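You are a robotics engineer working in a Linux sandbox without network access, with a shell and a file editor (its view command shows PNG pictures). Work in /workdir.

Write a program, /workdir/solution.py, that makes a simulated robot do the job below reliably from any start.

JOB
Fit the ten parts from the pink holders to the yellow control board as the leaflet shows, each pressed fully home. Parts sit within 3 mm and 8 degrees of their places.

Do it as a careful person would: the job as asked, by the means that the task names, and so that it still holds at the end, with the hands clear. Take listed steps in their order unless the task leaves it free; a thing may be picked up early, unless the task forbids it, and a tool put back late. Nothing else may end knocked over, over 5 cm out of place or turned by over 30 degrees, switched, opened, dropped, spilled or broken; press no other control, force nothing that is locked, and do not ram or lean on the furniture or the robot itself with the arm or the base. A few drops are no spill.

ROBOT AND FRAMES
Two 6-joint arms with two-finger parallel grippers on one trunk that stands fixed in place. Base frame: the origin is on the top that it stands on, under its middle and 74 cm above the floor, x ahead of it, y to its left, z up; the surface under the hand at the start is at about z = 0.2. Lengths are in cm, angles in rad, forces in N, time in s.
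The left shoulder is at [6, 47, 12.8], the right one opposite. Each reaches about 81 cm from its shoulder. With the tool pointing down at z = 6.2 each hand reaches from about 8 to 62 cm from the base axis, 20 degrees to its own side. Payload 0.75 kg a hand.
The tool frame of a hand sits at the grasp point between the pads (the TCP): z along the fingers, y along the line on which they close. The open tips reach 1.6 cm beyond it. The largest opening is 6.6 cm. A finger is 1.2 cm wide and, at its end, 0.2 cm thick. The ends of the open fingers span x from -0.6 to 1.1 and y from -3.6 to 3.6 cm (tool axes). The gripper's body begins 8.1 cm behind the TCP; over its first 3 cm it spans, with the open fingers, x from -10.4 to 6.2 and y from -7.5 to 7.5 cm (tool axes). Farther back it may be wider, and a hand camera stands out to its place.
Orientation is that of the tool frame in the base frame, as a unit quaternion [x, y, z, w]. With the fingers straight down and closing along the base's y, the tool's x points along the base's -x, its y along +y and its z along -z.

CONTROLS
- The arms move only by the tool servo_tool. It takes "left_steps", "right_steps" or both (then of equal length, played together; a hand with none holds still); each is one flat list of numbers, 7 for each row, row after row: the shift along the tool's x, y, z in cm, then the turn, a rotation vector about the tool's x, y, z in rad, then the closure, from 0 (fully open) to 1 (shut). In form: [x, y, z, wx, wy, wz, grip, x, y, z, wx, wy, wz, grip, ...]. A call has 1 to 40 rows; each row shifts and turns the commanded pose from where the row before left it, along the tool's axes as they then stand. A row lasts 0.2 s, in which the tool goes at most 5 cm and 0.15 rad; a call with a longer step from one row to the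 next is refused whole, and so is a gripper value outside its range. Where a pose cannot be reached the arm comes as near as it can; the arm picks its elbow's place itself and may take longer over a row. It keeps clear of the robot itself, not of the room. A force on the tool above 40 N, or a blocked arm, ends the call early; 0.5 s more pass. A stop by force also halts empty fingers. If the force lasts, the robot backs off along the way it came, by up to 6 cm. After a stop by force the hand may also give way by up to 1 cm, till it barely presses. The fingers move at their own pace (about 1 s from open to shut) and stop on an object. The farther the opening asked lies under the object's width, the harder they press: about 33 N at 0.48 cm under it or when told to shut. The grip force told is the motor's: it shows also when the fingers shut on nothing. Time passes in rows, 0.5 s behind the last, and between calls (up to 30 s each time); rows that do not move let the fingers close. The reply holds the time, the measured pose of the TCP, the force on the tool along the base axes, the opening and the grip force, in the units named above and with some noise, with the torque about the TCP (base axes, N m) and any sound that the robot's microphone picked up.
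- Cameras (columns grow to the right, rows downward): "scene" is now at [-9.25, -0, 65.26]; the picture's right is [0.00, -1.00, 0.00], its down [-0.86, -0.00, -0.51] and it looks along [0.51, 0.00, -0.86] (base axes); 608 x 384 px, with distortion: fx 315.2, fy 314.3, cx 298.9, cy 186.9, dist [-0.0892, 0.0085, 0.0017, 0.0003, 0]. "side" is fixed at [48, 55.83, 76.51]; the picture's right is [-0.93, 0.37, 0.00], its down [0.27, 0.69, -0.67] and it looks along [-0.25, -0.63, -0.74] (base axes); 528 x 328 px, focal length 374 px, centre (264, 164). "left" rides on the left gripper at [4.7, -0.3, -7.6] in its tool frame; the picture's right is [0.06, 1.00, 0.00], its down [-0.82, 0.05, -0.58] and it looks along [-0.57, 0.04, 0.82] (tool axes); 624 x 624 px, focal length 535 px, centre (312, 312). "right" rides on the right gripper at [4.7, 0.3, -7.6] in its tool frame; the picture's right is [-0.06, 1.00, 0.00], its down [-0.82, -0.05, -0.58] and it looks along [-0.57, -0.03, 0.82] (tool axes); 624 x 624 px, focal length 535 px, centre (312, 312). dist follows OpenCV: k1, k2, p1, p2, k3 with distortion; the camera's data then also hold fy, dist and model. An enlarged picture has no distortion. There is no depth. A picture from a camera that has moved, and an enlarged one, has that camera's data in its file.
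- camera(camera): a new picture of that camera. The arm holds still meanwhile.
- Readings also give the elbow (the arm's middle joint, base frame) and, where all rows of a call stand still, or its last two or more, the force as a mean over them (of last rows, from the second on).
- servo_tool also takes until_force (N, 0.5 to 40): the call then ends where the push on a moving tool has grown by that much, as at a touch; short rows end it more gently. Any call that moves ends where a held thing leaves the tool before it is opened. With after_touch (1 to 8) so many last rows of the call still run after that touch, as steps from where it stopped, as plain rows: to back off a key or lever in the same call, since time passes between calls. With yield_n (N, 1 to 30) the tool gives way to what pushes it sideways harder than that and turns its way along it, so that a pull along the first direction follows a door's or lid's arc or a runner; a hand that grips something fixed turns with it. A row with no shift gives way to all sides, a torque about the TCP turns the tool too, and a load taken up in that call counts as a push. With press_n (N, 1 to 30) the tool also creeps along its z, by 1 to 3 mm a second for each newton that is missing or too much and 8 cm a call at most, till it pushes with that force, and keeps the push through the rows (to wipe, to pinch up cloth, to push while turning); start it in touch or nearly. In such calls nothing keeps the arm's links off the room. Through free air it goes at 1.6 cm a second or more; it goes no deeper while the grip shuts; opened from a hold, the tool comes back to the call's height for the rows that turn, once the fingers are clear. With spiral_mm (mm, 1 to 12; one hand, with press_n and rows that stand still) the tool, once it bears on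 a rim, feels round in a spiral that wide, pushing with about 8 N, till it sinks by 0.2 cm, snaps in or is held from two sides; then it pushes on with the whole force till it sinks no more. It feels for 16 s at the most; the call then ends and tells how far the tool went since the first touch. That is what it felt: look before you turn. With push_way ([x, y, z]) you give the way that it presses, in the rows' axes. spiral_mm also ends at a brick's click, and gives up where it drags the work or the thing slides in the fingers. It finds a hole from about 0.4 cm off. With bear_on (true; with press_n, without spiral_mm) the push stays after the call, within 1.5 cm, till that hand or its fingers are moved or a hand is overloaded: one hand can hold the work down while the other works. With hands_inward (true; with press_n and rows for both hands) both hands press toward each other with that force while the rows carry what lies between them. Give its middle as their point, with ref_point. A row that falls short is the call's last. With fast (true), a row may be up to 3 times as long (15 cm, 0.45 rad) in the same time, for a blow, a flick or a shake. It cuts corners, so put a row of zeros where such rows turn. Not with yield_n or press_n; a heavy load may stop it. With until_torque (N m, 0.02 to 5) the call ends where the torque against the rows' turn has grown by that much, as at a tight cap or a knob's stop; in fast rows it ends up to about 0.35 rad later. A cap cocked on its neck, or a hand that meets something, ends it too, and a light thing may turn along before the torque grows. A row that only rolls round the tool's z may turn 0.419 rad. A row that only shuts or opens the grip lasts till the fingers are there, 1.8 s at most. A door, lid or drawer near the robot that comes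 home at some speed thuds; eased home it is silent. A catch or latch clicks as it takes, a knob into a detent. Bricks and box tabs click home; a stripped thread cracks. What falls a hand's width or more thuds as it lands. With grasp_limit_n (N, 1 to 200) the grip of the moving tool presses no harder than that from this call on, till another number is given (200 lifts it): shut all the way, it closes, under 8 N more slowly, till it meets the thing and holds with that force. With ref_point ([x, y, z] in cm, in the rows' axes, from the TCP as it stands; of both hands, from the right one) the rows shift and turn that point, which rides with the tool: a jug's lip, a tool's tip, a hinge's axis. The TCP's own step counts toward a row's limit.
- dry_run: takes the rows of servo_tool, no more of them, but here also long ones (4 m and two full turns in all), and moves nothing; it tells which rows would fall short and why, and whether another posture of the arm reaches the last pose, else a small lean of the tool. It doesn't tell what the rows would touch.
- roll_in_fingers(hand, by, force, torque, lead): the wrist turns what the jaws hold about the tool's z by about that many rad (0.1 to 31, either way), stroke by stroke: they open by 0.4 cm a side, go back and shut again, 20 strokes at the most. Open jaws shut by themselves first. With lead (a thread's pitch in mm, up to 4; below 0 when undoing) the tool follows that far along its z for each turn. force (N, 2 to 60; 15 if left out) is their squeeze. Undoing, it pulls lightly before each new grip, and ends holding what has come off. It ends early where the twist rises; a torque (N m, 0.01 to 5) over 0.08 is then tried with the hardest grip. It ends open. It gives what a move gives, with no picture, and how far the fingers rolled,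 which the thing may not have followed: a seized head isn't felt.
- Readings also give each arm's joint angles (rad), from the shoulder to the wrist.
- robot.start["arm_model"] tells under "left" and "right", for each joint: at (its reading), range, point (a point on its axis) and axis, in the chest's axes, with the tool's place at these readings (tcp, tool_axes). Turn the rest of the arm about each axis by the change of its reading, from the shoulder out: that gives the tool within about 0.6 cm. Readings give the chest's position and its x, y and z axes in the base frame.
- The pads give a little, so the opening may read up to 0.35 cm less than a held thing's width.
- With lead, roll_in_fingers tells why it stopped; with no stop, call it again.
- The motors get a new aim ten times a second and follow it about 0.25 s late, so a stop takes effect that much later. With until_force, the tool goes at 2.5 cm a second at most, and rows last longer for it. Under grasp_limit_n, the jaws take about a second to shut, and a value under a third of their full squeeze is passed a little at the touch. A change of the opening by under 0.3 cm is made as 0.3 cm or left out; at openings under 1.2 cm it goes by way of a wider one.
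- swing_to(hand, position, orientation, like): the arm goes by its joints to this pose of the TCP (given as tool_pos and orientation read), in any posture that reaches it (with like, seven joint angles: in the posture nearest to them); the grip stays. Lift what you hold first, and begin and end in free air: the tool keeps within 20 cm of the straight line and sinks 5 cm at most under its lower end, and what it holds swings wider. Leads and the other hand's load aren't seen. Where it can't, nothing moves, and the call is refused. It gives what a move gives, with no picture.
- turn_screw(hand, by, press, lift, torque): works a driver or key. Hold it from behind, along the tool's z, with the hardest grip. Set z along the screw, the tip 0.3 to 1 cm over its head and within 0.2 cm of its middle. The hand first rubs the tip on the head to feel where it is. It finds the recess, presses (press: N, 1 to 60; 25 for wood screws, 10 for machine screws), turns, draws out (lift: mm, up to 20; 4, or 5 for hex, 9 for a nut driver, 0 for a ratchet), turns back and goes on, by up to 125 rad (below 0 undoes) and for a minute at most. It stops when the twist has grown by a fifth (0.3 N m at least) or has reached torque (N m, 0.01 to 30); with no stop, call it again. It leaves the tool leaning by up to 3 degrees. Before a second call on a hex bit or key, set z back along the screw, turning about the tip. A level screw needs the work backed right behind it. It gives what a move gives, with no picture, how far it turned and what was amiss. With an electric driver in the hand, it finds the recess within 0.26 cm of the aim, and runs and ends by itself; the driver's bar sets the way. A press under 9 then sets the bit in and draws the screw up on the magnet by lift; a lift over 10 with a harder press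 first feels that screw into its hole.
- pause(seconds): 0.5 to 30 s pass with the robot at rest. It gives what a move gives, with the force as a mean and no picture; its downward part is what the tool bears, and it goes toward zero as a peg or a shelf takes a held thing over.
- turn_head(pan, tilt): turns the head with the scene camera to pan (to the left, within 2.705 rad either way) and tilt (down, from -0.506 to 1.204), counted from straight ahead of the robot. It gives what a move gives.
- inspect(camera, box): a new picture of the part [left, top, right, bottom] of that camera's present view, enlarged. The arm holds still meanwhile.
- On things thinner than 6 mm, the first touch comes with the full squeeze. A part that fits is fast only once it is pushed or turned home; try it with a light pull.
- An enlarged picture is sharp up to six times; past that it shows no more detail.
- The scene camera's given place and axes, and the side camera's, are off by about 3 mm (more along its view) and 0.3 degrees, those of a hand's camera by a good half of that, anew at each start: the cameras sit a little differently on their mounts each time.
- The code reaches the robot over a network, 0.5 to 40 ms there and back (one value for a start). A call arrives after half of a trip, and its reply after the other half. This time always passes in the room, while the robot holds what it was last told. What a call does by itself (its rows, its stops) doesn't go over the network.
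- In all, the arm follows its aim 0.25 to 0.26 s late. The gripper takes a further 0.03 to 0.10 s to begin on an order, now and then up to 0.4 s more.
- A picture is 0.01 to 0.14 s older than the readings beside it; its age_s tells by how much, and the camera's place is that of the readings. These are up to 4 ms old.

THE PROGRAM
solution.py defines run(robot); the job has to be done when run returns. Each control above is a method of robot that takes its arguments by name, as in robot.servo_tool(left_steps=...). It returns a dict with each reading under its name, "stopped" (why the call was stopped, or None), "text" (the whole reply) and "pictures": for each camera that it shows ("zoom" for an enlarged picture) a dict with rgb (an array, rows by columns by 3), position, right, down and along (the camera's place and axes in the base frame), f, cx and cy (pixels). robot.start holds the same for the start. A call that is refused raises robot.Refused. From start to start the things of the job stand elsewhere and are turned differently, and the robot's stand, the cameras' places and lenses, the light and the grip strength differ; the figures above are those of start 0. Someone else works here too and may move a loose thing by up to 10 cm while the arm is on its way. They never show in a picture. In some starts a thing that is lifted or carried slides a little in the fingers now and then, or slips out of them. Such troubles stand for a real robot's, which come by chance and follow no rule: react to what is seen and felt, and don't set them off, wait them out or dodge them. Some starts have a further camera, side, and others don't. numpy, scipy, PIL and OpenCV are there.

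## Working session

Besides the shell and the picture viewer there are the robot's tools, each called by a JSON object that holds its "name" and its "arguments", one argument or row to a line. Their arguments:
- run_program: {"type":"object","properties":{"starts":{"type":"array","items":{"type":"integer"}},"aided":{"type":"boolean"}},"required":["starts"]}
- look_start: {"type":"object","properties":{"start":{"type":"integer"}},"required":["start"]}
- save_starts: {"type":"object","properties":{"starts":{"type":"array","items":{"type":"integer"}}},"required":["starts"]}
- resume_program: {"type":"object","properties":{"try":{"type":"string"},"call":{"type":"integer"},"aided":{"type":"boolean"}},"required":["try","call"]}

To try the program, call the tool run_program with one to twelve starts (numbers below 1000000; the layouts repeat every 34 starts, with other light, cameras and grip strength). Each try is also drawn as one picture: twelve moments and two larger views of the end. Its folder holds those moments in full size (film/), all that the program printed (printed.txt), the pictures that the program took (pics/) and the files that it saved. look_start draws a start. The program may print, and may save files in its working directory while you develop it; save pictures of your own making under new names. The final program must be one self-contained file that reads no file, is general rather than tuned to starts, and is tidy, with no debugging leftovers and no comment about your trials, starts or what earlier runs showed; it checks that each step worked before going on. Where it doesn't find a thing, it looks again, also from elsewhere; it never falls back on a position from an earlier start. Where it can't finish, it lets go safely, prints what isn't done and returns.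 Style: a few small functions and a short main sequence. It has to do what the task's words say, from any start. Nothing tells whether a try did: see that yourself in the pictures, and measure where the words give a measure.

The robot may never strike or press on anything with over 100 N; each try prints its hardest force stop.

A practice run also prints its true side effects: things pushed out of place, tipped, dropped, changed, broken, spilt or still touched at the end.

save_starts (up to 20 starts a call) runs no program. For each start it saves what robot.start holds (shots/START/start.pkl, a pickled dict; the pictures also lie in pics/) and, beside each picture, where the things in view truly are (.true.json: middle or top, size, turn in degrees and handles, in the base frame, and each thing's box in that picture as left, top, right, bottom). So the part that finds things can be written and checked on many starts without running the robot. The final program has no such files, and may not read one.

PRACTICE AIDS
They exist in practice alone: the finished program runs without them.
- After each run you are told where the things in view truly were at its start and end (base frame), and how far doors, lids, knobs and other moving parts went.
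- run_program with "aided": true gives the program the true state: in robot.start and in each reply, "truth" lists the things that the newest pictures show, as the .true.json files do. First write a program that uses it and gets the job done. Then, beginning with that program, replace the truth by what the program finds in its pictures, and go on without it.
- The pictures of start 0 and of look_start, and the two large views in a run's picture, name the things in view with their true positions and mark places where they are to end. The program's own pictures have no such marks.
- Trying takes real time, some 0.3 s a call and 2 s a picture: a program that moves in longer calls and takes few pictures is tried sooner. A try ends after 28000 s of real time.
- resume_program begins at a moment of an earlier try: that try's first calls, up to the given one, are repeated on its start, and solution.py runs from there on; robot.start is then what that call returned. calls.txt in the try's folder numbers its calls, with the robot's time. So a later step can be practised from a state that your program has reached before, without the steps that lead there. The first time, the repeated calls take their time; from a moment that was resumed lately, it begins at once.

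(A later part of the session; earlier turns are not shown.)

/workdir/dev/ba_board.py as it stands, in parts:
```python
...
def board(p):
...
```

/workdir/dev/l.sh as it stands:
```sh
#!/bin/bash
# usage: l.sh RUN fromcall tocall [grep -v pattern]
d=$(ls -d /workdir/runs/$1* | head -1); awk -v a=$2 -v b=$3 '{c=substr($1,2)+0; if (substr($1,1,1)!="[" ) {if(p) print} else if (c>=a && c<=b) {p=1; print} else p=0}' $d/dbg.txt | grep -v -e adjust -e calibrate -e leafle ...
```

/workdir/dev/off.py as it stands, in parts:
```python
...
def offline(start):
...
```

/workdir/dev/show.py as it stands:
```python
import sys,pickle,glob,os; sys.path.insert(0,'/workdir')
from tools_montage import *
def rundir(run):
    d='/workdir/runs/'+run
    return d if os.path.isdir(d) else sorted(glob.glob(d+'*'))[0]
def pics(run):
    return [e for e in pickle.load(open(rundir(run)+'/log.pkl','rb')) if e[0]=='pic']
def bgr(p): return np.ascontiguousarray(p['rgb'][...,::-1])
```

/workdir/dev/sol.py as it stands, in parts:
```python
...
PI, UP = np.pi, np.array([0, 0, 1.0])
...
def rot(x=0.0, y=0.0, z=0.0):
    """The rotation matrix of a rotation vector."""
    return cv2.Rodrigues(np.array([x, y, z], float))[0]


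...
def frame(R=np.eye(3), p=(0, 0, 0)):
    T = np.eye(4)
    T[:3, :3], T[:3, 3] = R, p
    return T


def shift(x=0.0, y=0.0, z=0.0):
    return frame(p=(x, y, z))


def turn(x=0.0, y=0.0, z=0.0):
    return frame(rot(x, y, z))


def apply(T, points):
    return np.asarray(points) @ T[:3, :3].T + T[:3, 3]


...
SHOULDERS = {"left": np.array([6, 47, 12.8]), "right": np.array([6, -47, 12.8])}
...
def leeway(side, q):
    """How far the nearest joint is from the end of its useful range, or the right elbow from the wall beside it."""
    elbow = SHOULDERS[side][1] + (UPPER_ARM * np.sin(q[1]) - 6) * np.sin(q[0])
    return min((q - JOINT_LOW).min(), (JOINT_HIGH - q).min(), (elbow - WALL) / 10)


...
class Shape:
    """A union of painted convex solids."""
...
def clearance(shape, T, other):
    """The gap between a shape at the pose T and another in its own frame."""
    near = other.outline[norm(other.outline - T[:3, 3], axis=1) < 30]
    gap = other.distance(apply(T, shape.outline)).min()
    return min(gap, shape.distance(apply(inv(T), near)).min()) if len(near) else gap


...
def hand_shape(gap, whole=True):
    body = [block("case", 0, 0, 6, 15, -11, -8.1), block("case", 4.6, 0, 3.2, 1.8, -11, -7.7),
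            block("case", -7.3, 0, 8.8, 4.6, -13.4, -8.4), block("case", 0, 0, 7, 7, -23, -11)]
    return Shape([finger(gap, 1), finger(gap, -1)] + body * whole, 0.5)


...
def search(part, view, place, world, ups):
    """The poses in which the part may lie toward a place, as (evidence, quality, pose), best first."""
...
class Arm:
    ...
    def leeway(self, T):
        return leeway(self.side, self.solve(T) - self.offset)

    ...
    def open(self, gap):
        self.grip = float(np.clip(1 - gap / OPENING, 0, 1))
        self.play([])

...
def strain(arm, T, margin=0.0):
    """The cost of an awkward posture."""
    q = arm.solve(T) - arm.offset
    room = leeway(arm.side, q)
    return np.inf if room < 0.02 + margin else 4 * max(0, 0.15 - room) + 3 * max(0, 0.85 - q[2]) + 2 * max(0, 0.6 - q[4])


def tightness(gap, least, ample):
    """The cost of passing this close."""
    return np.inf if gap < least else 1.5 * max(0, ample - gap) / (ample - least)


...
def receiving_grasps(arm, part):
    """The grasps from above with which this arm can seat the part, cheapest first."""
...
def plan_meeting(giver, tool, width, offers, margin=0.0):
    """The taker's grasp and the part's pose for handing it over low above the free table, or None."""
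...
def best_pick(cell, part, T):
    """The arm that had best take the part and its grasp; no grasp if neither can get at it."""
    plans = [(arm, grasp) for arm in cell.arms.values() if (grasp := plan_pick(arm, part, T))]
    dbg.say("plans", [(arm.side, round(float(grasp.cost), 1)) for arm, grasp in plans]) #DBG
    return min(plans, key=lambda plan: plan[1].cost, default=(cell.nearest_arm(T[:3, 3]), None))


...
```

View /workdir/tmp/a.png

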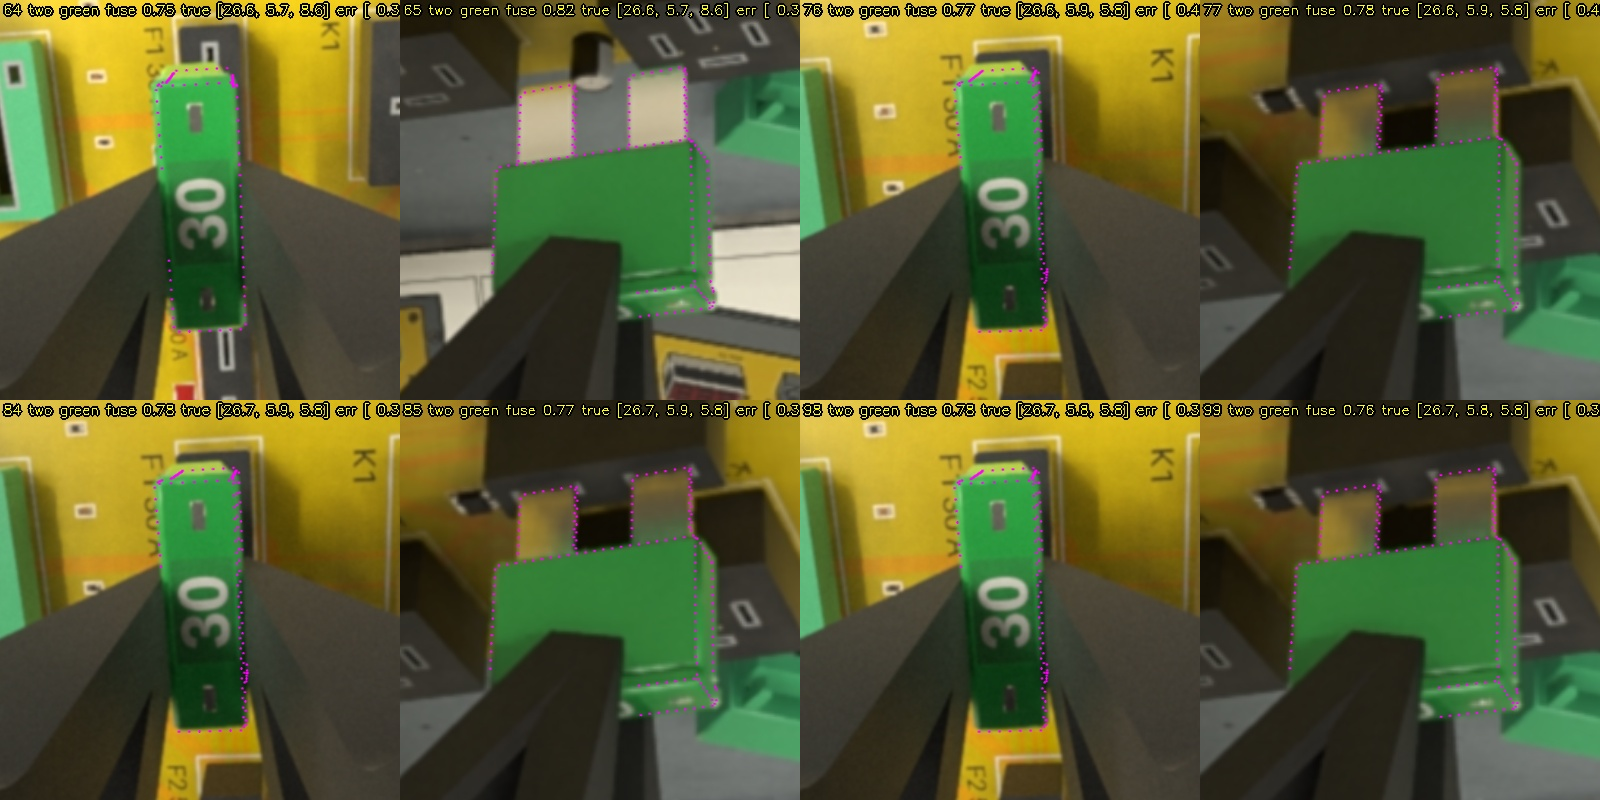

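```bash
cd /workdir; python3 - <<'E'
import glob,re,collections,numpy as np
D=collections.defaultdict(list)
for f in sorted(glob.glob('runs/03[34]*/dbg.txt')):
    last=None; n=0
    for l in open(f):
        m=re.search(r'two (.*?) [\d.]+ true.*tilt (\d+)/(\d+)',l)
        if m: last=(m[1].split()[-1] if 'relay' not in m[1] else 'relay',int(m[2]),int(m[3]))
        if ' DIVE [' in l and last:
            depth=float(re.search(r'\] (-?[\d.]+) \[[^\[]*$',l)[1]); D[last[0]].append((last[1],last[2],depth))
for k,v in D.items():
    v=np.array(v); e=v[:,2]>0.07
    print(k,len(v),'entered',e.sum(),'true tilt hist',np.bincount(v[:,1].astype(int).clip(0,8)),'entered by tilt',np.bincount(v[e,1].astype(int).clip(0,8)))
E
grep -n "def draw" -A14 dev/dbg.py
```

```text
fuse 89 entered 65 true tilt hist [14 48 11  7  2  6  1] entered by tilt [12 41  9  3]
relay 48 entered 47 true tilt hist [22 26] entered by tilt [22 25]
card 26 entered 22 true tilt hist [ 4 15  7] entered by tilt [ 4 13  5]
plug 111 entered 46 true tilt hist [17 58 32  3  1] entered by tilt [ 5 25 16]
display 37 entered 31 true tilt hist [ 0 12 15  7  3] entered by tilt [ 0 11 13  4  3]
knob 26 entered 24 true tilt hist [ 3 22  1] entered by tilt [ 3 20  1]
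22:def draw(tag,view,things,*a):
23-    say(f'#{state["n"]}',tag,*a)
24-    if not ON: return
25-    import __main__
26-    from sol import visible_edges,apply
27-    shape,T=things[0]; u=view.pixels(apply(T,shape.corners)); lo,hi=u.min(0),u.max(0)
28-    c=(lo+hi)/2; half=max((hi-lo).max()*.75,40)
29-    if half>250: c,half=view.size/2,max(view.size)/2
30-    S=400; k=S/2/half; M=np.array([[k,0,S/2-k*c[0]],[0,k,S/2-k*c[1]]])
31-    img=cv2.warpAffine(np.clip(view.image[...,::-1]*1.15,0,255).astype('u1'),M,(S,S),flags=cv2.INTER_LINEAR)
32-    for (shape,T),col in zip(things,((255,0,255),(255,255,0),(0,255,255))):
33-        for p in view.pixels(apply(T,visible_edges(shape,T,view)[0]))@M[:,:2].T+M[:,2]: cv2.circle(img,tuple(np.round(p*8).astype(int)),5,col,-1,cv2.LINE_AA,3)
34-    lab=f'{state["n"]} {tag} '+' '.join(fmt(x) for x in a[:2])
35-    cv2.putText(img,lab,(3,14),0,.45,(0,0,0),3); cv2.putText(img,lab,(3,14),0,.45,(0,255,255),1)
36-    os.makedirs('ov',exist_ok=True); cv2.imwrite(f'ov/{state["n"]:03d}.jpg',img)
```

```bash
cd /workdir; for r in runs/034*; do python3 dev/ins.py $(basename $r) | grep -i plug; done | cut -c1-190
```

```text
712 green plug 0.69 | left 6.16 2.50 3.90 > 2.01 3.00 | 0.11/1 (0.31) | tilt 0/1 | ['0.08 0.89:22T'] 
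818 grey plug 0.76 | left 3.99 2.25 3.60 > 1.98 1.40 | 0.10/4 (0.16) | tilt 1/1 | ['0.06 0.88:30T'] 
643 green plug 0.79 | right 2.31 3.00 4.40 > 1.00 1.40 | 0.14/0 (0.28) | tilt 1/2 | ['0.11 0.86:22T'] 
714 grey plug 0.73 | left 4.58 2.25 3.60 > 1.54 1.40 | 0.12/1 (0.27) | tilt 1/2 | ['0.08 0.87:26T'] 
684 green plug 0.66 | left 6.05 2.50 3.90 > 2.26 3.00 | 0.09/1 (0.27) | tilt 1/1 | ['0.07 0.91:22T'] 
760 grey plug 0.69 | left 8.84 1.40 2.80 > 6.03 1.40 | 0.10/1 (0.33) | tilt 1/1 | ['0.10 0.85:17T'] 
620 green plug 0.75 | right 2.65 3.00 4.40 > 1.30 1.40 | 0.18/1 (0.40) | tilt 0/1 | ['0.06 0.86:17T'] 
695 grey plug 0.71 | left 3.92 2.25 3.60 > 1.56 1.40 | -0.00/2 0.09/0 (0.28) | tilt 1/1 1/2 | ['0.08 0.88:30T'] 
791 green plug 0.69 | left 3.18 3.00 4.40 > 1.48 1.40 | 0.02/3 0.09/1 (0.68) | tilt 1/0 2/1 | ['0.06 0.90:34F', '0.03 0.89:33F'] 
910 grey plug 0.73 | left 3.92 2.25 3.60 > 2.06 1.40 | 0.20/3 (0.72) | tilt 1/1 | ['0.05 0.88:34F']  no clear way for the left arm
990 grey plug 0.75 | right 0.60 2.25 3.60  | -0.07/1 0.15/1 (0.71) | tilt 2/4 1/2 | ['0.05 0.85:34F', '0.04 0.86:33F'] 
925 green plug 0.75 | left 5.08 3.00 4.40 > 2.85 1.40 | 0.09/0 (0.32) | tilt 1/0 | ['0.14 0.83:22T', '0.03 0.87:33F'] 
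1151 grey plug 0.72 | right 4.15 2.25 3.60 > 1.99 1.40 | 0.07/0 (0.62) | tilt 1/2 | ['0.08 0.88:34F', '0.06 0.86:33F'] 
596 green plug 0.69 | right 2.69 3.00 4.40 > 1.40 1.40 | 0.12/0 (0.26) | tilt 0/1 | ['0.07 0.89:30T'] 
668 grey plug 0.78 | left 3.85 2.25 3.60 > 2.33 1.40 | 0.11/0 (0.71) | tilt 1/2 | ['0.07 0.88:34F', '0.07 0.85:33F'] 
675 green plug 0.66 | left 6.55 2.50 3.90 > 2.98 3.00 | 0.08/0 (0.16) | tilt 1/1 | ['0.06 0.80:22T'] 
747 grey plug 0.68 | left 4.01 2.25 3.60 > 2.10 1.40 | 0.15/4 (0.70) | tilt 1/2 | ['0.06 0.87:34F', '0.03 0.85:33F'] 
655 green plug 0.76 | right 3.35 3.00 4.40 > 1.49 1.40 | 0.15/2 (0.62) | tilt 1/0 | ['0.06 0.87:34F', '0.06 0.87:33F'] 
794 grey plug 0.73 | right 4.09 2.25 3.60 > 1.72 1.40 | -0.09/1 0.04/1 (0.38) | tilt 1/2 2/3 | ['0.09 0.91:22T'] 
709 green plug 0.69 | left 3.10 3.00 4.40 > 2.06 1.40> 2.17 1.40 | 0.11/4 (0.31) | tilt 1/2 | ['0.11 0.90:22T'] 
795 grey plug 0.71 | left 3.89 2.25 3.60 > 1.87 1.40 | 0.08/1 (0.15) | tilt 2/1 | ['0.09 0.89:26T'] 
701 green plug 0.67 | left 3.41 3.00 3.70 > 1.22 1.40 | 0.11/3 (0.26) | tilt 1/0 | ['0.06 0.89:26T'] 
785 grey plug 0.70 | left 3.70 2.25 3.60 > 1.91 1.40 | 0.22/5 (0.39) | tilt 1/1 | ['0.07 0.85:22T']  no clear way for the left arm
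738 green plug 0.78 | right 2.18 3.00 4.40 > 1.06 1.40 | 0.11/2 (0.29) | tilt 1/2 | ['0.08 0.85:26T'] 
817 grey plug 0.75 | left 3.69 2.25 3.60 > 1.71 1.40 | 0.03/0 0.03/2 0.03/0 0.17/5 (0.36) | tilt 1/0 1/1 0/2 | ['0.09 0.87:17T'] 
```

```bash
cd /workdir; grep -n "part7" runs/034_start63/dbg.txt | cut -c1-80; W=130 dev/l.sh 034_start63 1000 1151 'seat \|track\|verdict\|hue\|stock\|CK\|grasp ' | sed -n 1,60p
```

```text
702:[983 1444s 2448r384] CK part7_983 call 979
726:[1013 1510s 2526r407] CK part7_1013 call 1008
751:[1047 1590s 2623r445] CK part7_1047 call 1041
775:[1078 1670s 2719r485] CK part7_1078 call 1073
799:[1111 1756s 2818r525] CK part7_1111 call 1106
1000 PUT DOWN grey plug [12.37 -0.05 2.28] [-0.43 -0. -0.9 ] [1. -0. 0.02]
1013 plans [('left', 3.9), ('right', 4.1)]
1016 #318 examine grey plug 0.73 [15.96 11.81 5.09 4.7 4.41] true [11.8, 0.2, 0.7] err [0.23 0.04 0.16] yaw 0 tilt 91/90
1018 plans [('left', 4.5), ('right', 4.1)]
1018 pick right 4.07 2.25 3.60 [-0.98 0. 0.22] [1.02 0. 0.37]
1029 gap 2.16 2.25
1032 held [-0.53 -0.05 0.94] 2.16
1033 PUT DOWN grey plug [12.07 0.05 2.06] [-0.15 -0. -0.99] [1. 0. -0.09]
1047 plans [('left', 4.1), ('right', 4.0)]
1050 #327 examine grey plug 0.69 [10.35 6.86 6.55 6.48 6.39] true [12.1, 0.0, 0.7] err [0.29 -0.06 0.66] yaw 180 tilt 103/90
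1052 plans [('left', 4.2), ('right', 4.0)]
1052 pick right 4.03 2.25 3.60 [-0.98 0. 0.21] [1.13 0. 0.87]
1061 gap 2.16 2.25
1064 held [1.26 -0.04 0.92] 2.16
1065 PUT DOWN grey plug [11.45 -0.36 2.09] [-0.13 -0.07 -0.99] [1. 0. -0.06]
1078 plans [('left', 4.1), ('right', 4.0)]
1081 #335 examine grey plug 0.76 [17.27 12.35 8.96 7.7 7.64] true [11.8, -0.1, 0.7] err [0.17 -0.04 0.2 ] yaw -0 tilt 89/90
1084 plans [('left', 4.2), ('right', 4.0)]
1084 pick right 4.00 2.25 3.60 [-0.93 0. 0.37] [1.24 0. 0.19]
1094 gap 2.16 2.25
1097 held [0.67 -0.06 1.2 ] 2.16
1098 PUT DOWN grey plug [12.17 -0.06 2.4 ] [-0.3 -0. -0.96] [1. 0. -0.1]
1111 plans [('left', 3.9), ('right', 4.1)]
1114 #343 examine grey plug 0.77 [18.22 14.69 5.88 5.78 5.73] true [11.8, -0.1, 0.7] err [0.26 -0.32 0.14] yaw -0 tilt 90/90
1117 plans [('left', 4.4), ('right', 4.1)]
1117 pick right 4.15 2.25 3.60 [-0.81 0. 0.58] [1.19 0. 0.3 ]
1128 gap 2.16 2.25
1131 held [1. -0.04 0.8 ] 2.16
1131 meeting 1.99 1.40 [0. 0. -1.] [0. 0.25 2.15] [15. 0. 9.]
1133 held [0.97 -0.06 0.84] 2.16
1144 gap 1.27 1.40
1147 held [0.2 -0.04 2.05] 1.27
```

```bash
cd /workdir; ls dev/*.py | tr '\n' ' '; cat dev/off.py | head -40; W=170 dev/l.sh 034_start63 1018 1033 'seat ' | cut -c1-150;  W=170 dev/l.sh 034_start63 1084 1098 'seat ' | cut -c1-150
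```

```text
dev/ba.py dev/ba_board.py dev/common.py dev/crops.py dev/dbg.py dev/e_ba.py dev/e_fine.py dev/e_ins.py dev/e_one.py dev/e_survey.py dev/e_tiles.py dev/e_two.py dev/e_wob.py dev/ed.py dev/exp1.py dev/exp2.py dev/ins.py dev/kin.py dev/lib0.py dev/off.py dev/ov.py dev/parts0.py dev/plot.py dev/rec.py dev/show.py dev/sol.py dev/t_cand.py dev/t_exam.py dev/t_hit.py dev/t_lay.py dev/t_picks.py dev/t_plan.py dev/t_q.py dev/t_q2.py dev/t_q3.py dev/t_sag.py dev/t_search.py dev/t_survey.py dev/t_way.py dev/v_cand.py dev/vis0.py """offline cell from tiles.pkl"""
import sys,time,glob,pickle; sys.path.insert(0,'/workdir/dev')
import dbg; dbg.SAVE=False; dbg.ON=False
from show import montage
from sol import *
import sol
def unpack(p): return dict(p,rgb=cv2.imdecode(p['jpg'],1))
def paths():
    ps={}
    for p in sorted(glob.glob('/workdir/runs/*/tiles.pkl')+glob.glob('/workdir/data/*/tiles.pkl')): ps[int(p.split('_start')[1].split('/')[0])]=p
    return ps
def offline(start):
    log=pickle.load(open(paths()[start],'rb'))
    class R: start=log['start']
    cell=Cell(R,parts_in_order()); cell.reply=log['reply']
    cell.board,cell.correction,cell.gain,cell.overview=log['board'],log['correction'],log['gain'],log['overview']
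    def mk(p):
        p=unpack(p); v=View(p,cell.correction@camera_pose(p),cell.gain); v.picture=p; v.rgb=p['rgb']; v.truth=log['truth']; v.arm=None; v.id=0; return v
    tiles=[mk(p) for p in log['tiles']]; fine=[mk(p) for p in log['fine']]
    cell.photograph=lambda: tiles
    def view(target,zoom):
        import copy
        v=copy.copy(max(fine+tiles,key=lambda v:min(np.min(np.minimum(v.pixels(target),v.size-v.pixels(target)))/v.scale(target),3.5)+v.f/1000))
        v.blockers=[]; return v
    cell.view=view; cell.truth=log['truth']; cell.tiles=tiles; cell.rebuild()
    return cell
def truths(cell,part): return [np.array(t['centre'])+[.25,.1,-.15] for t in cell.truth if dbg.KEY[part.name] in t['name'] and t['centre'][1]<31]
1018 #319 track grey plug 0.65 [-0.09] true [11.8, 0.2, 0.7] err [0.1 -0.12 0.01] yaw 180 tilt 91/90
1018 #320 track grey plug 0.73 [-3.75] true [11.8, 0.2, 0.7] err [0.22 -0. 0.1 ] yaw 0 tilt 91/90
1018 #321 track grey plug 0.69 [-3.75] true [11.8, 0.2, 0.7] err [0.12 -0.12 0.07] yaw -0 tilt 91/90
1018 verdict [0.73 0.69] [16.24 9.92]
1018 hue grey plug 77.11
1018 plans [('left', 4.5), ('right', 4.1)]
1018 pick right 4.07 2.25 3.60 [-0.98 0. 0.22] [1.02 0. 0.37]
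1024 #322 track grey plug 0.60 [-3.99] true [11.8, 0.2, 0.7] err [0.14 0.07 0.12] yaw 0 tilt 92/90
1027 #323 track grey plug 0.65 [-5.35] true [11.8, 0.2, 0.7] err [0.14 0.07 0.09] yaw -0 tilt 93/90
1028 grasp [-0.02 -0.05 0.01 0.01 -0. -0. ]
1029 gap 2.16 2.25
1032 #324 track grey plug 0.71 [-8.03] true [12.1, -0.1, 7.0] err [0.19 -0.01 0.04] yaw -1 tilt 94/90
1032 held [-0.53 -0.05 0.94] 2.16
1032 SETBACK the grey plug has to be taken anew from the table
1033 PUT DOWN grey plug [12.07 0.05 2.06] [-0.15 -0. -0.99] [1. 0. -0.09]
1084 #336 track grey plug 0.72 [-5.59] true [11.8, -0.1, 0.7] err [0.25 0.23 0.3 ] yaw -1 tilt 88/90
1084 #337 track grey plug 0.76 [-10.52] true [11.8, -0.1, 0.7] err [0.17 -0.04 0.19] yaw -0 tilt 89/90
1084 #338 track grey plug 0.73 [-10.52] true [11.8, -0.1, 0.7] err [0.23 0.2 0.24] yaw -1 tilt 88/90
1084 verdict [0.76 0.73] [17.55 16.7 ]
1084 hue grey plug 69.58
1084 plans [('left', 4.2), ('right', 4.0)]
1084 pick right 4.00 2.25 3.60 [-0.93 0. 0.37] [1.24 0. 0.19]
1088 #339 track grey plug 0.77 [-16.51] true [11.8, -0.1, 0.7] err [0.3 0.17 0.07] yaw -0 tilt 88/90
1090 #340 track grey plug 0.74 [-23.61] true [11.8, -0.1, 0.7] err [0.31 0.18 0.07] yaw 0 tilt 88/90
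1093 grasp [-0.01 0.01 -0.04 0. -0. 0. ]
1094 gap 2.16 2.25
1097 #341 track grey plug 0.69 [-27.6] true [12.4, 0.3, 7.5] err [0.29 0.08 -0.08] yaw -0 tilt 89/89
1097 held [0.67 -0.06 1.2 ] 2.16
1097 SETBACK the grey plug has to be taken anew from the table
1098 PUT DOWN grey plug [12.17 -0.06 2.4 ] [-0.3 -0. -0.96] [1. 0. -0.1]
```

```bash
cd /workdir/dev; cat > t_meet.py <<'E'
from off import *
dbg.say=lambda *a:None
np.set_printoptions(precision=2,suppress=True,linewidth=160)
def load(run,n):
    d=pickle.load(open(f'/workdir/runs/{run}/plan{n:04d}.pkl','rb')); cell=offline(int(run.split('start')[1]))
    cell.board=d['board']; cell.world=Shape(d['world'],0.7)
    for s,(o,b) in d['arms'].items(): cell.arms[s].offset,cell.arms[s].base=o,b
    return cell,next(p for p in cell.parts if p.name==d['part']),d['T']
def gap_of(tool,width,offer):
    hand=hand_shape(round(width,1)); rel=inv(tool)@offer.tool
    return min(clearance(hand_shape(round(o,1)),rel@shift(z=-b),hand) for o,b in [(offer.width,0)]+[(offer.opening,b) for b in (0,1.5,3.2,5)])
if __name__=='__main__':
  run=sys.argv[1]; rng=np.random.default_rng(0)
  for n in map(int,sys.argv[2:]):
    cell,part,T=load(run,n); arm,g=best_pick(cell,part,T); offers=receiving_grasps(arm.other,part)
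    m=plan_meeting(arm,g.tool,g.width,offers,0.06)
    print(n,part.name,arm.side,round(g.cost,2),g.width,g.tool[:3,2],g.tool[:3,3],'offers',len(offers),m and (round(m.cost,2),m.grasp.width,m.grasp.opening,m.grasp.tool[:3,2],m.grasp.tool[:3,3],gap_of(g.tool,g.width,m.grasp)))
    ok=[]
    for k in range(12):
        tool=g.tool@shift(z=1.2)@turn(y=rng.normal()*.06)@shift(rng.normal()*.1,0,rng.normal()*.1-1.2)@shift(y=0.05*rng.choice([-1,1]))
        mm=plan_meeting(arm,tool,g.width,offers); ok.append((mm is not None,round(float(max(gap_of(tool,g.width,o) for o in offers[:60:2])),2)))
    print('   ',ok)
E
time python3 t_meet.py 034_start63 1018 1084
```

```text
1018 grey plug right 4.12 2.25 [-0.98  0.    0.22] [1.34 0.   0.29] offers 660 (np.float64(2.5), np.float64(1.4), np.float64(2.8), array([ 0.,  0., -1.]), array([ 0.  , -0.25,  2.4 ]), np.float32(0.2973615))
    [(False, 0.25), (False, 0.21), (False, 0.25), (False, 0.25), (False, 0.26), (False, 0.22), (False, 0.25), (False, 0.25), (False, 0.24), (False, 0.23), (False, 0.25), (False, 0.26)]
1084 grey plug right 4.0 2.25 [-0.93  0.    0.37] [1.24 0.   0.19] offers 660 (np.float64(1.4), np.float64(1.4), np.float64(2.8), array([ 0.,  0., -1.]), array([0.  , 0.25, 2.4 ]), np.float32(0.44254065))
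    [(True, 0.4), (False, 0.36), (True, 0.4), (False, 0.31), (True, 0.41), (False, 0.35), (False, 0.41), (True, 0.4), (True, 0.4), (False, 0.29), (True, 0.36), (False, 0.4)]
real	0m43.075s
user	0m42.250s
sys	0m0.158s
```

```bash
cd /workdir/dev; cat > t_meet2.py <<'E'
from t_meet import *
cell,part,T=load('034_start63',1018); giver,g=best_pick(cell,part,T); taker=giver.other; offers=receiving_grasps(taker,part)
tool=g.tool@shift(y=.05)
us=sorted([(o.cost+tightness(gap_of(tool,g.width,o),.03,.45),i) for i,o in enumerate(offers[:200])])[:14]
inward=-np.sign(SHOULDERS[giver.side][1])*PI/2
for c,i in us:
    offer=offers[i]; n1=n2=n3=0
    for swing, slant, roll in itertools.product((-1, -0.6, 0, 0.6, 1), (0.45, 0.8, 1.15, 1.5), np.arange(12) * PI / 6):
        R = rot(z=inward + swing) @ rot(y=PI - slant) @ rot(z=roll) @ tool[:3, :3].T
        facing = R @ offer.tool[:3, 2]
        if facing[2] < 0.15 and facing[1] * inward < 0.1:
            n1+=1
            for x, z in ((15, 9), (17, 14), (22, 18)):
                T = frame(R, (x, 0, z)); a,b=strain(giver, T @ tool),strain(taker, T @ offer.tool); n2+=a<9; n3+=a+b<9
    print(round(c,2),offer.width,offer.opening,offer.tool[:3,0],offer.tool[:3,2],offer.tool[:3,3],n1,n2,n3)
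E
time python3 t_meet2.py
```

```text
1.14 1.4 2.8 [-0.  1.  0.] [ 0.  0. -1.] [ 0.   -0.25  2.4 ] 94 222 135
1.31 1.4 2.8 [ 0. -1.  0.] [ 0.  0. -1.] [0.   0.25 2.4 ] 94 222 150
1.33 1.4 2.8 [-0.  1.  0.] [ 0.  0. -1.] [ 0.   -0.25  2.15] 94 222 134
1.5 1.4 2.8 [ 0. -1.  0.] [ 0.  0. -1.] [0.   0.25 2.15] 94 222 150
1.64 1.4 2.1 [-0.  1.  0.] [ 0.  0. -1.] [ 0.   -0.25  2.4 ] 94 222 135
1.81 1.4 2.1 [ 0. -1.  0.] [ 0.  0. -1.] [0.   0.25 2.4 ] 94 222 150
1.83 1.4 2.1 [-0.  1.  0.] [ 0.  0. -1.] [ 0.   -0.25  2.15] 94 222 134
1.88 1.4 2.8 [-0.  1.  0.] [ 0.  0. -1.] [ 0.   -0.25  1.95] 94 222 132
1.89 1.4 2.8 [-0.  1.  0.] [ 0.  0. -1.] [ 0.   -0.25  2.8 ] 94 222 136
2.0 1.4 2.1 [ 0. -1.  0.] [ 0.  0. -1.] [0.   0.25 2.15] 94 222 150
2.05 1.4 2.8 [ 0. -1.  0.] [ 0.  0. -1.] [0.   0.25 1.95] 94 222 150
2.06 1.4 2.8 [ 0. -1.  0.] [ 0.  0. -1.] [0.   0.25 2.8 ] 94 222 150
2.26 1.4 2.8 [ 0.    0.98 -0.2 ] [ 0.   -0.2  -0.98] [0.   0.06 2.4 ] 93 222 133
2.38 1.4 2.1 [-0.  1.  0.] [ 0.  0. -1.] [ 0.   -0.25  1.95] 94 222 132
real	0m19.260s
user	0m18.805s
sys	0m0.115s
```

```bash
cd /workdir/dev; cat > t_meet2.py <<'E'
from t_meet import *
cell,part,T=load('034_start63',1018); giver,g=best_pick(cell,part,T); taker=giver.other; offers=receiving_grasps(taker,part)
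tool=g.tool@shift(y=.05); hand=hand_shape(round(g.width,1))
us=sorted([(o.cost+tightness(gap_of(tool,g.width,o),.03,.45),i) for i,o in enumerate(offers[:30])])[:1]
inward=-np.sign(SHOULDERS[giver.side][1])*PI/2; print(cell.board[:3,3],[(s[0],s[1].mean(0)) for s in cell.world.solids if s[1][:,0].min()<20 and abs(s[1][:,1].mean())<25])
for c,i in us:
    offer=offers[i]; opts=[]
    for swing, slant, roll in itertools.product((-1, -0.6, 0, 0.6, 1), (0.45, 0.8, 1.15, 1.5), np.arange(12) * PI / 6):
        R = rot(z=inward + swing) @ rot(y=PI - slant) @ rot(z=roll) @ tool[:3, :3].T
        facing = R @ offer.tool[:3, 2]
        if facing[2] < 0.15 and facing[1] * inward < 0.1:
            for x, z in ((15, 9), (17, 14), (22, 18)):
                T = frame(R, (x, 0, z)); c=.08*z+strain(giver, T @ tool)+strain(taker, T @ offer.tool)
                if c<9: opts.append((c,swing,slant,round(roll,1),z,T))
    t0=time.time()
    for o in sorted(opts,key=lambda o:o[0])[:40]:
        poses = [(arm, o[-1] @ grip @ shift(z=-back)) for arm, grip in ((giver, tool), (taker, offer.tool)) for back in (0, 5)]
        print(np.array(o[:5]),np.array([arm.leeway(T) for arm,T in poses]),np.array([apply(T, hand.corners)[:, 2].min() for arm,T in poses]),np.array([clearance(hand,T,cell.world) for arm,T in poses]))
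    print(time.time()-t0)
E
python3 t_meet2.py | cut -c1-400 | awk 'NR==1||NR%3==0||NR>40'
```

```text
[27.39 -2.12  2.56] [('case', array([-0. , -0. ,  4.5])), ('case', array([-2.,  0., 11.])), ('pink', array([ 22.37, -22.71,   1.25])), ('case', array([ 22.37, -22.71,   0.35])), ('plate', array([27.39, -2.12,  0.4 ]))]
[ 0.72 -1.    0.45  3.1   9.  ] [0.66 0.78 0.53 0.53] [ 8.78 13.28  4.09  5.23] [ 2.6   1.62 -1.41 -0.3 ]
[ 0.72 -0.6   0.45  3.1   9.  ] [0.47 0.52 0.54 0.65] [ 8.78 13.28  4.09  5.23] [3.14 3.14 0.97 2.31]
[0.72 0.   0.45 4.2  9.  ] [0.4  0.52 0.29 0.27] [ 8.22 12.73  1.18  1.26] [ 4.85  6.24 -0.84 -1.12]
[0.72 0.6  0.8  2.6  9.  ] [0.52 0.63 0.72 0.78] [ 8.01 11.49  6.49  8.76] [ 2.28  4.36 -2.44 -2.44]
[0.72 0.6  1.5  2.6  9.  ] [0.41 0.52 0.63 0.55] [-1.05 -0.69  9.03 13.17] [-1.33 -1.55 -0.75 -1.2 ]
[0.72 0.6  1.5  4.2  9.  ] [0.42 0.53 0.59 0.62] [ 1.93  2.29  8.46 10.82] [-1.03 -1.19  2.62  4.65]
[0.72 1.   0.45 3.1  9.  ] [0.74 0.79 0.5  0.6 ] [ 8.78 13.28  4.09  5.23] [ 4.75  7.87 -2.7  -2.7 ]
[0.72 1.   1.15 3.1  9.  ] [0.62 0.64 0.6  0.72] [ 2.79  4.83  8.86 12.87] [-1.74 -1.44 -0.34 -1.18]
[0.75 0.6  1.15 3.1  9.  ] [0.68 0.77 0.29 0.4 ] [ 2.79  4.83  8.86 12.87] [ 0.03  1.73 -1.27 -0.97]
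[0.86 1.   1.5  3.7  9.  ] [0.45 0.45 0.23 0.35] [-1.1  -0.74  9.03 13.17] [-1.34 -2.3   4.99  6.03]
[1.11 0.   0.45 3.7  9.  ] [0.05 0.06 0.39 0.51] [ 8.48 12.98  2.99  3.85] [4.79 5.84 0.68 1.67]
[ 1.12 -1.    0.8   2.6  14.  ] [0.61 0.73 0.55 0.65] [13.01 16.49 11.49 13.76] [1.94 0.92 5.39 7.67]
[ 1.12 -0.6   0.45  3.1  14.  ] [0.42 0.41 0.56 0.55] [13.78 18.28  9.09 10.23] [4.79 4.79 2.57 4.42]
[ 1.12  0.    0.45  2.1  14.  ] [0.56 0.68 0.33 0.44] [13.26 17.76  5.99  6.07] [ 7.18  7.77 -3.08 -3.13]
0.18172979354858398
```

```bash
cd /workdir; for x in "034_start63 385 399" "034_start60 622 638" "034_start88 124 138" "034_start88 300 318"; do set -- $x; echo "== $x"; W=150 dev/l.sh $1 $2 $3 'seat \|verdict\|hue\|stock\|CK\|plans' | tail -7; done
```

```text
== 034_start63 385 399
387 #133 track red fuse 0.84 [] true [35.9, -11.4, 0.9] err [0.11 -0.33 -0.29] yaw -1 tilt 86/86
387 #134 track red fuse 0.84 [] true [35.9, -11.4, 0.9] err [0.18 -0.21 -0.33] yaw -0 tilt 86/86
387 pick right 7.38 3.39 4.80 [-1. -0.02 0. ] [1.51 0.28 0.45]
391 #135 track red fuse 0.82 [] true [35.9, -11.4, 0.9] err [0.18 -0.24 -0.28] yaw -0 tilt 86/86
394 #136 track red fuse 0.81 [] true [35.9, -11.4, 0.9] err [0.19 -0.17 -0.27] yaw -0 tilt 86/86
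395 grasp [-0.03 0.04 0. -0. -0.01 0.01]
396 gap 2.03 3.39
== 034_start60 622 638
626 #187 track green plug 0.82 [-18.26] true [38.1, 24.8, 0.9] err [0.52 0.09 0.07] yaw -1 tilt 85/90
626 #188 track green plug 0.79 [-18.26] true [38.1, 24.8, 0.9] err [0.5 0.34 0.1 ] yaw 0 tilt 89/90
626 pick left 6.05 2.50 3.90 [-1. -0.02 0. ] [1.45 -0.23 0.45]
630 #189 track green plug 0.76 [-21.54] true [38.1, 24.8, 0.9] err [0.55 0.18 0.18] yaw -0 tilt 91/90
633 #190 track green plug 0.74 [-24.71] true [38.1, 24.8, 0.9] err [0.54 0.16 0.09] yaw -0 tilt 92/90
634 grasp [-0.02 0.05 0.02 -0. -0. 0. ]
635 gap 1.61 2.50
== 034_start88 124 138
127 #65 track green fuse 0.81 [] true [17.8, 27.7, 0.6] err [-0.3 -0.04 -0.26] yaw 0 tilt 89/88
127 #66 track green fuse 0.78 [] true [17.8, 27.7, 0.6] err [-0.31 -0.02 -0.2 ] yaw -1 tilt 88/88
127 pick left 8.08 3.39 4.80 [-0.98 -0.19 0. ] [1.43 0.53 0.45]
131 #67 track green fuse 0.85 [] true [17.8, 27.7, 0.6] err [-0.37 -0.03 -0.1 ] yaw -0 tilt 88/88
133 #68 track green fuse 0.85 [] true [17.8, 27.7, 0.6] err [-0.4 -0.04 -0.14] yaw -1 tilt 88/88
134 grasp [0.01 -0.12 0.02 0. 0. -0. ]
135 gap 2.02 3.39
== 034_start88 300 318
306 #124 track orange fuse 0.84 [] true [19.0, 3.8, 0.9] err [-0.42 -0.04 0.02] yaw -0 tilt 71/70
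306 pick left 5.83 2.90 3.60 [-1. 0. 0.07] [1.69 0. 0.71]
310 #125 track orange fuse 0.79 [] true [19.0, 3.8, 0.9] err [-0.46 -0.06 0.08] yaw 0 tilt 73/70
312 #126 track orange fuse 0.80 [] true [19.0, 3.8, 0.9] err [-0.52 -0.03 0.07] yaw 0 tilt 74/70
313 grasp [-0. -0.02 0.09 0. 0. -0. ]
314 gap 2.77 2.90
315 REPLY left stopped in row 4 (left hand): the held thing left the tool; the commanded pose is now the measured one []
```

```bash
cd /workdir; for x in "034_start59 480 505" "034_start65 352 376" "034_start65 822 845" "034_start85 238 262"; do set -- $x; echo "== $x"; W=150 dev/l.sh $1 $2 $3 'seat \|hue\|stock\|CK\|plans' | grep -e examine -e SETB -e verdict| head -4; done
```

```text
== 034_start59 480 505
483 #169 examine controller card 0.53 [9.01 8.55 4.78 4.68 4.4 ] true [43.3, -28.8, 3.2] err [0.07 -0.85 0.27] yaw -4 tilt 8/0
485 verdict [0.48 0.75] [8.87 18.63]
496 #175 examine controller card 0.53 [6.16 5.18 4.77 3.78 3.73] true [43.3, -28.8, 3.2] err [0.36 -0.62 -0.13] yaw 180 tilt 4/0
498 verdict [0.81 0.73] [12.87 11.26]
== 034_start65 352 376
355 #124 examine relay K1 0.75 [19.16 13.38 13.19 12.13 6.77] true [21.8, 25.1, 1.5] err [0.57 -0.07 -0.16] yaw -156 tilt 91/90
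357 verdict [0.43 0.08] [2.72 -18.19]
369 #131 examine relay K1 0.81 [18.42 17.68 17.13 16.46 7.99] true [21.6, 32.2, 1.5] err [0.6 -0.2 -0.05] yaw -83 tilt 90/90
371 verdict [0.86 0.8 ] [17.75 18.95]
== 034_start65 822 845
825 #257 examine display 0.51 [10.48 9.86 8.74 7.77 7.68] true [46.1, -8.7, 1.3] err [1.3 -1.08 0.33] yaw 1 tilt 142/90
827 verdict [0.59 0.45] [10.92 8.33]
836 #261 examine display 0.76 [22.72 16.91 12.07 11.88 5.17] true [46.1, -8.7, 1.3] err [0.77 -0.06 -0.22] yaw 0 tilt 91/90
838 verdict [0.78 0.87] [23.41 26.71]
== 034_start85 238 262
243 #100 examine red fuse 0.08 [-7.35 -7.64 -7.65 -8.13 -8.27] true [16.4, 7.8, 0.4] err [-3.53 -5.5 1.25] yaw -119 tilt 89/88
258 #107 examine red fuse 0.86 [17.64 6.45 1.72 1.25 1.24] true [16.8, 10.0, 0.4] err [0.04 -0.61 -0.08] yaw 0 tilt 88/88
260 verdict [0.87 0.83] [18.76 20.41]
```

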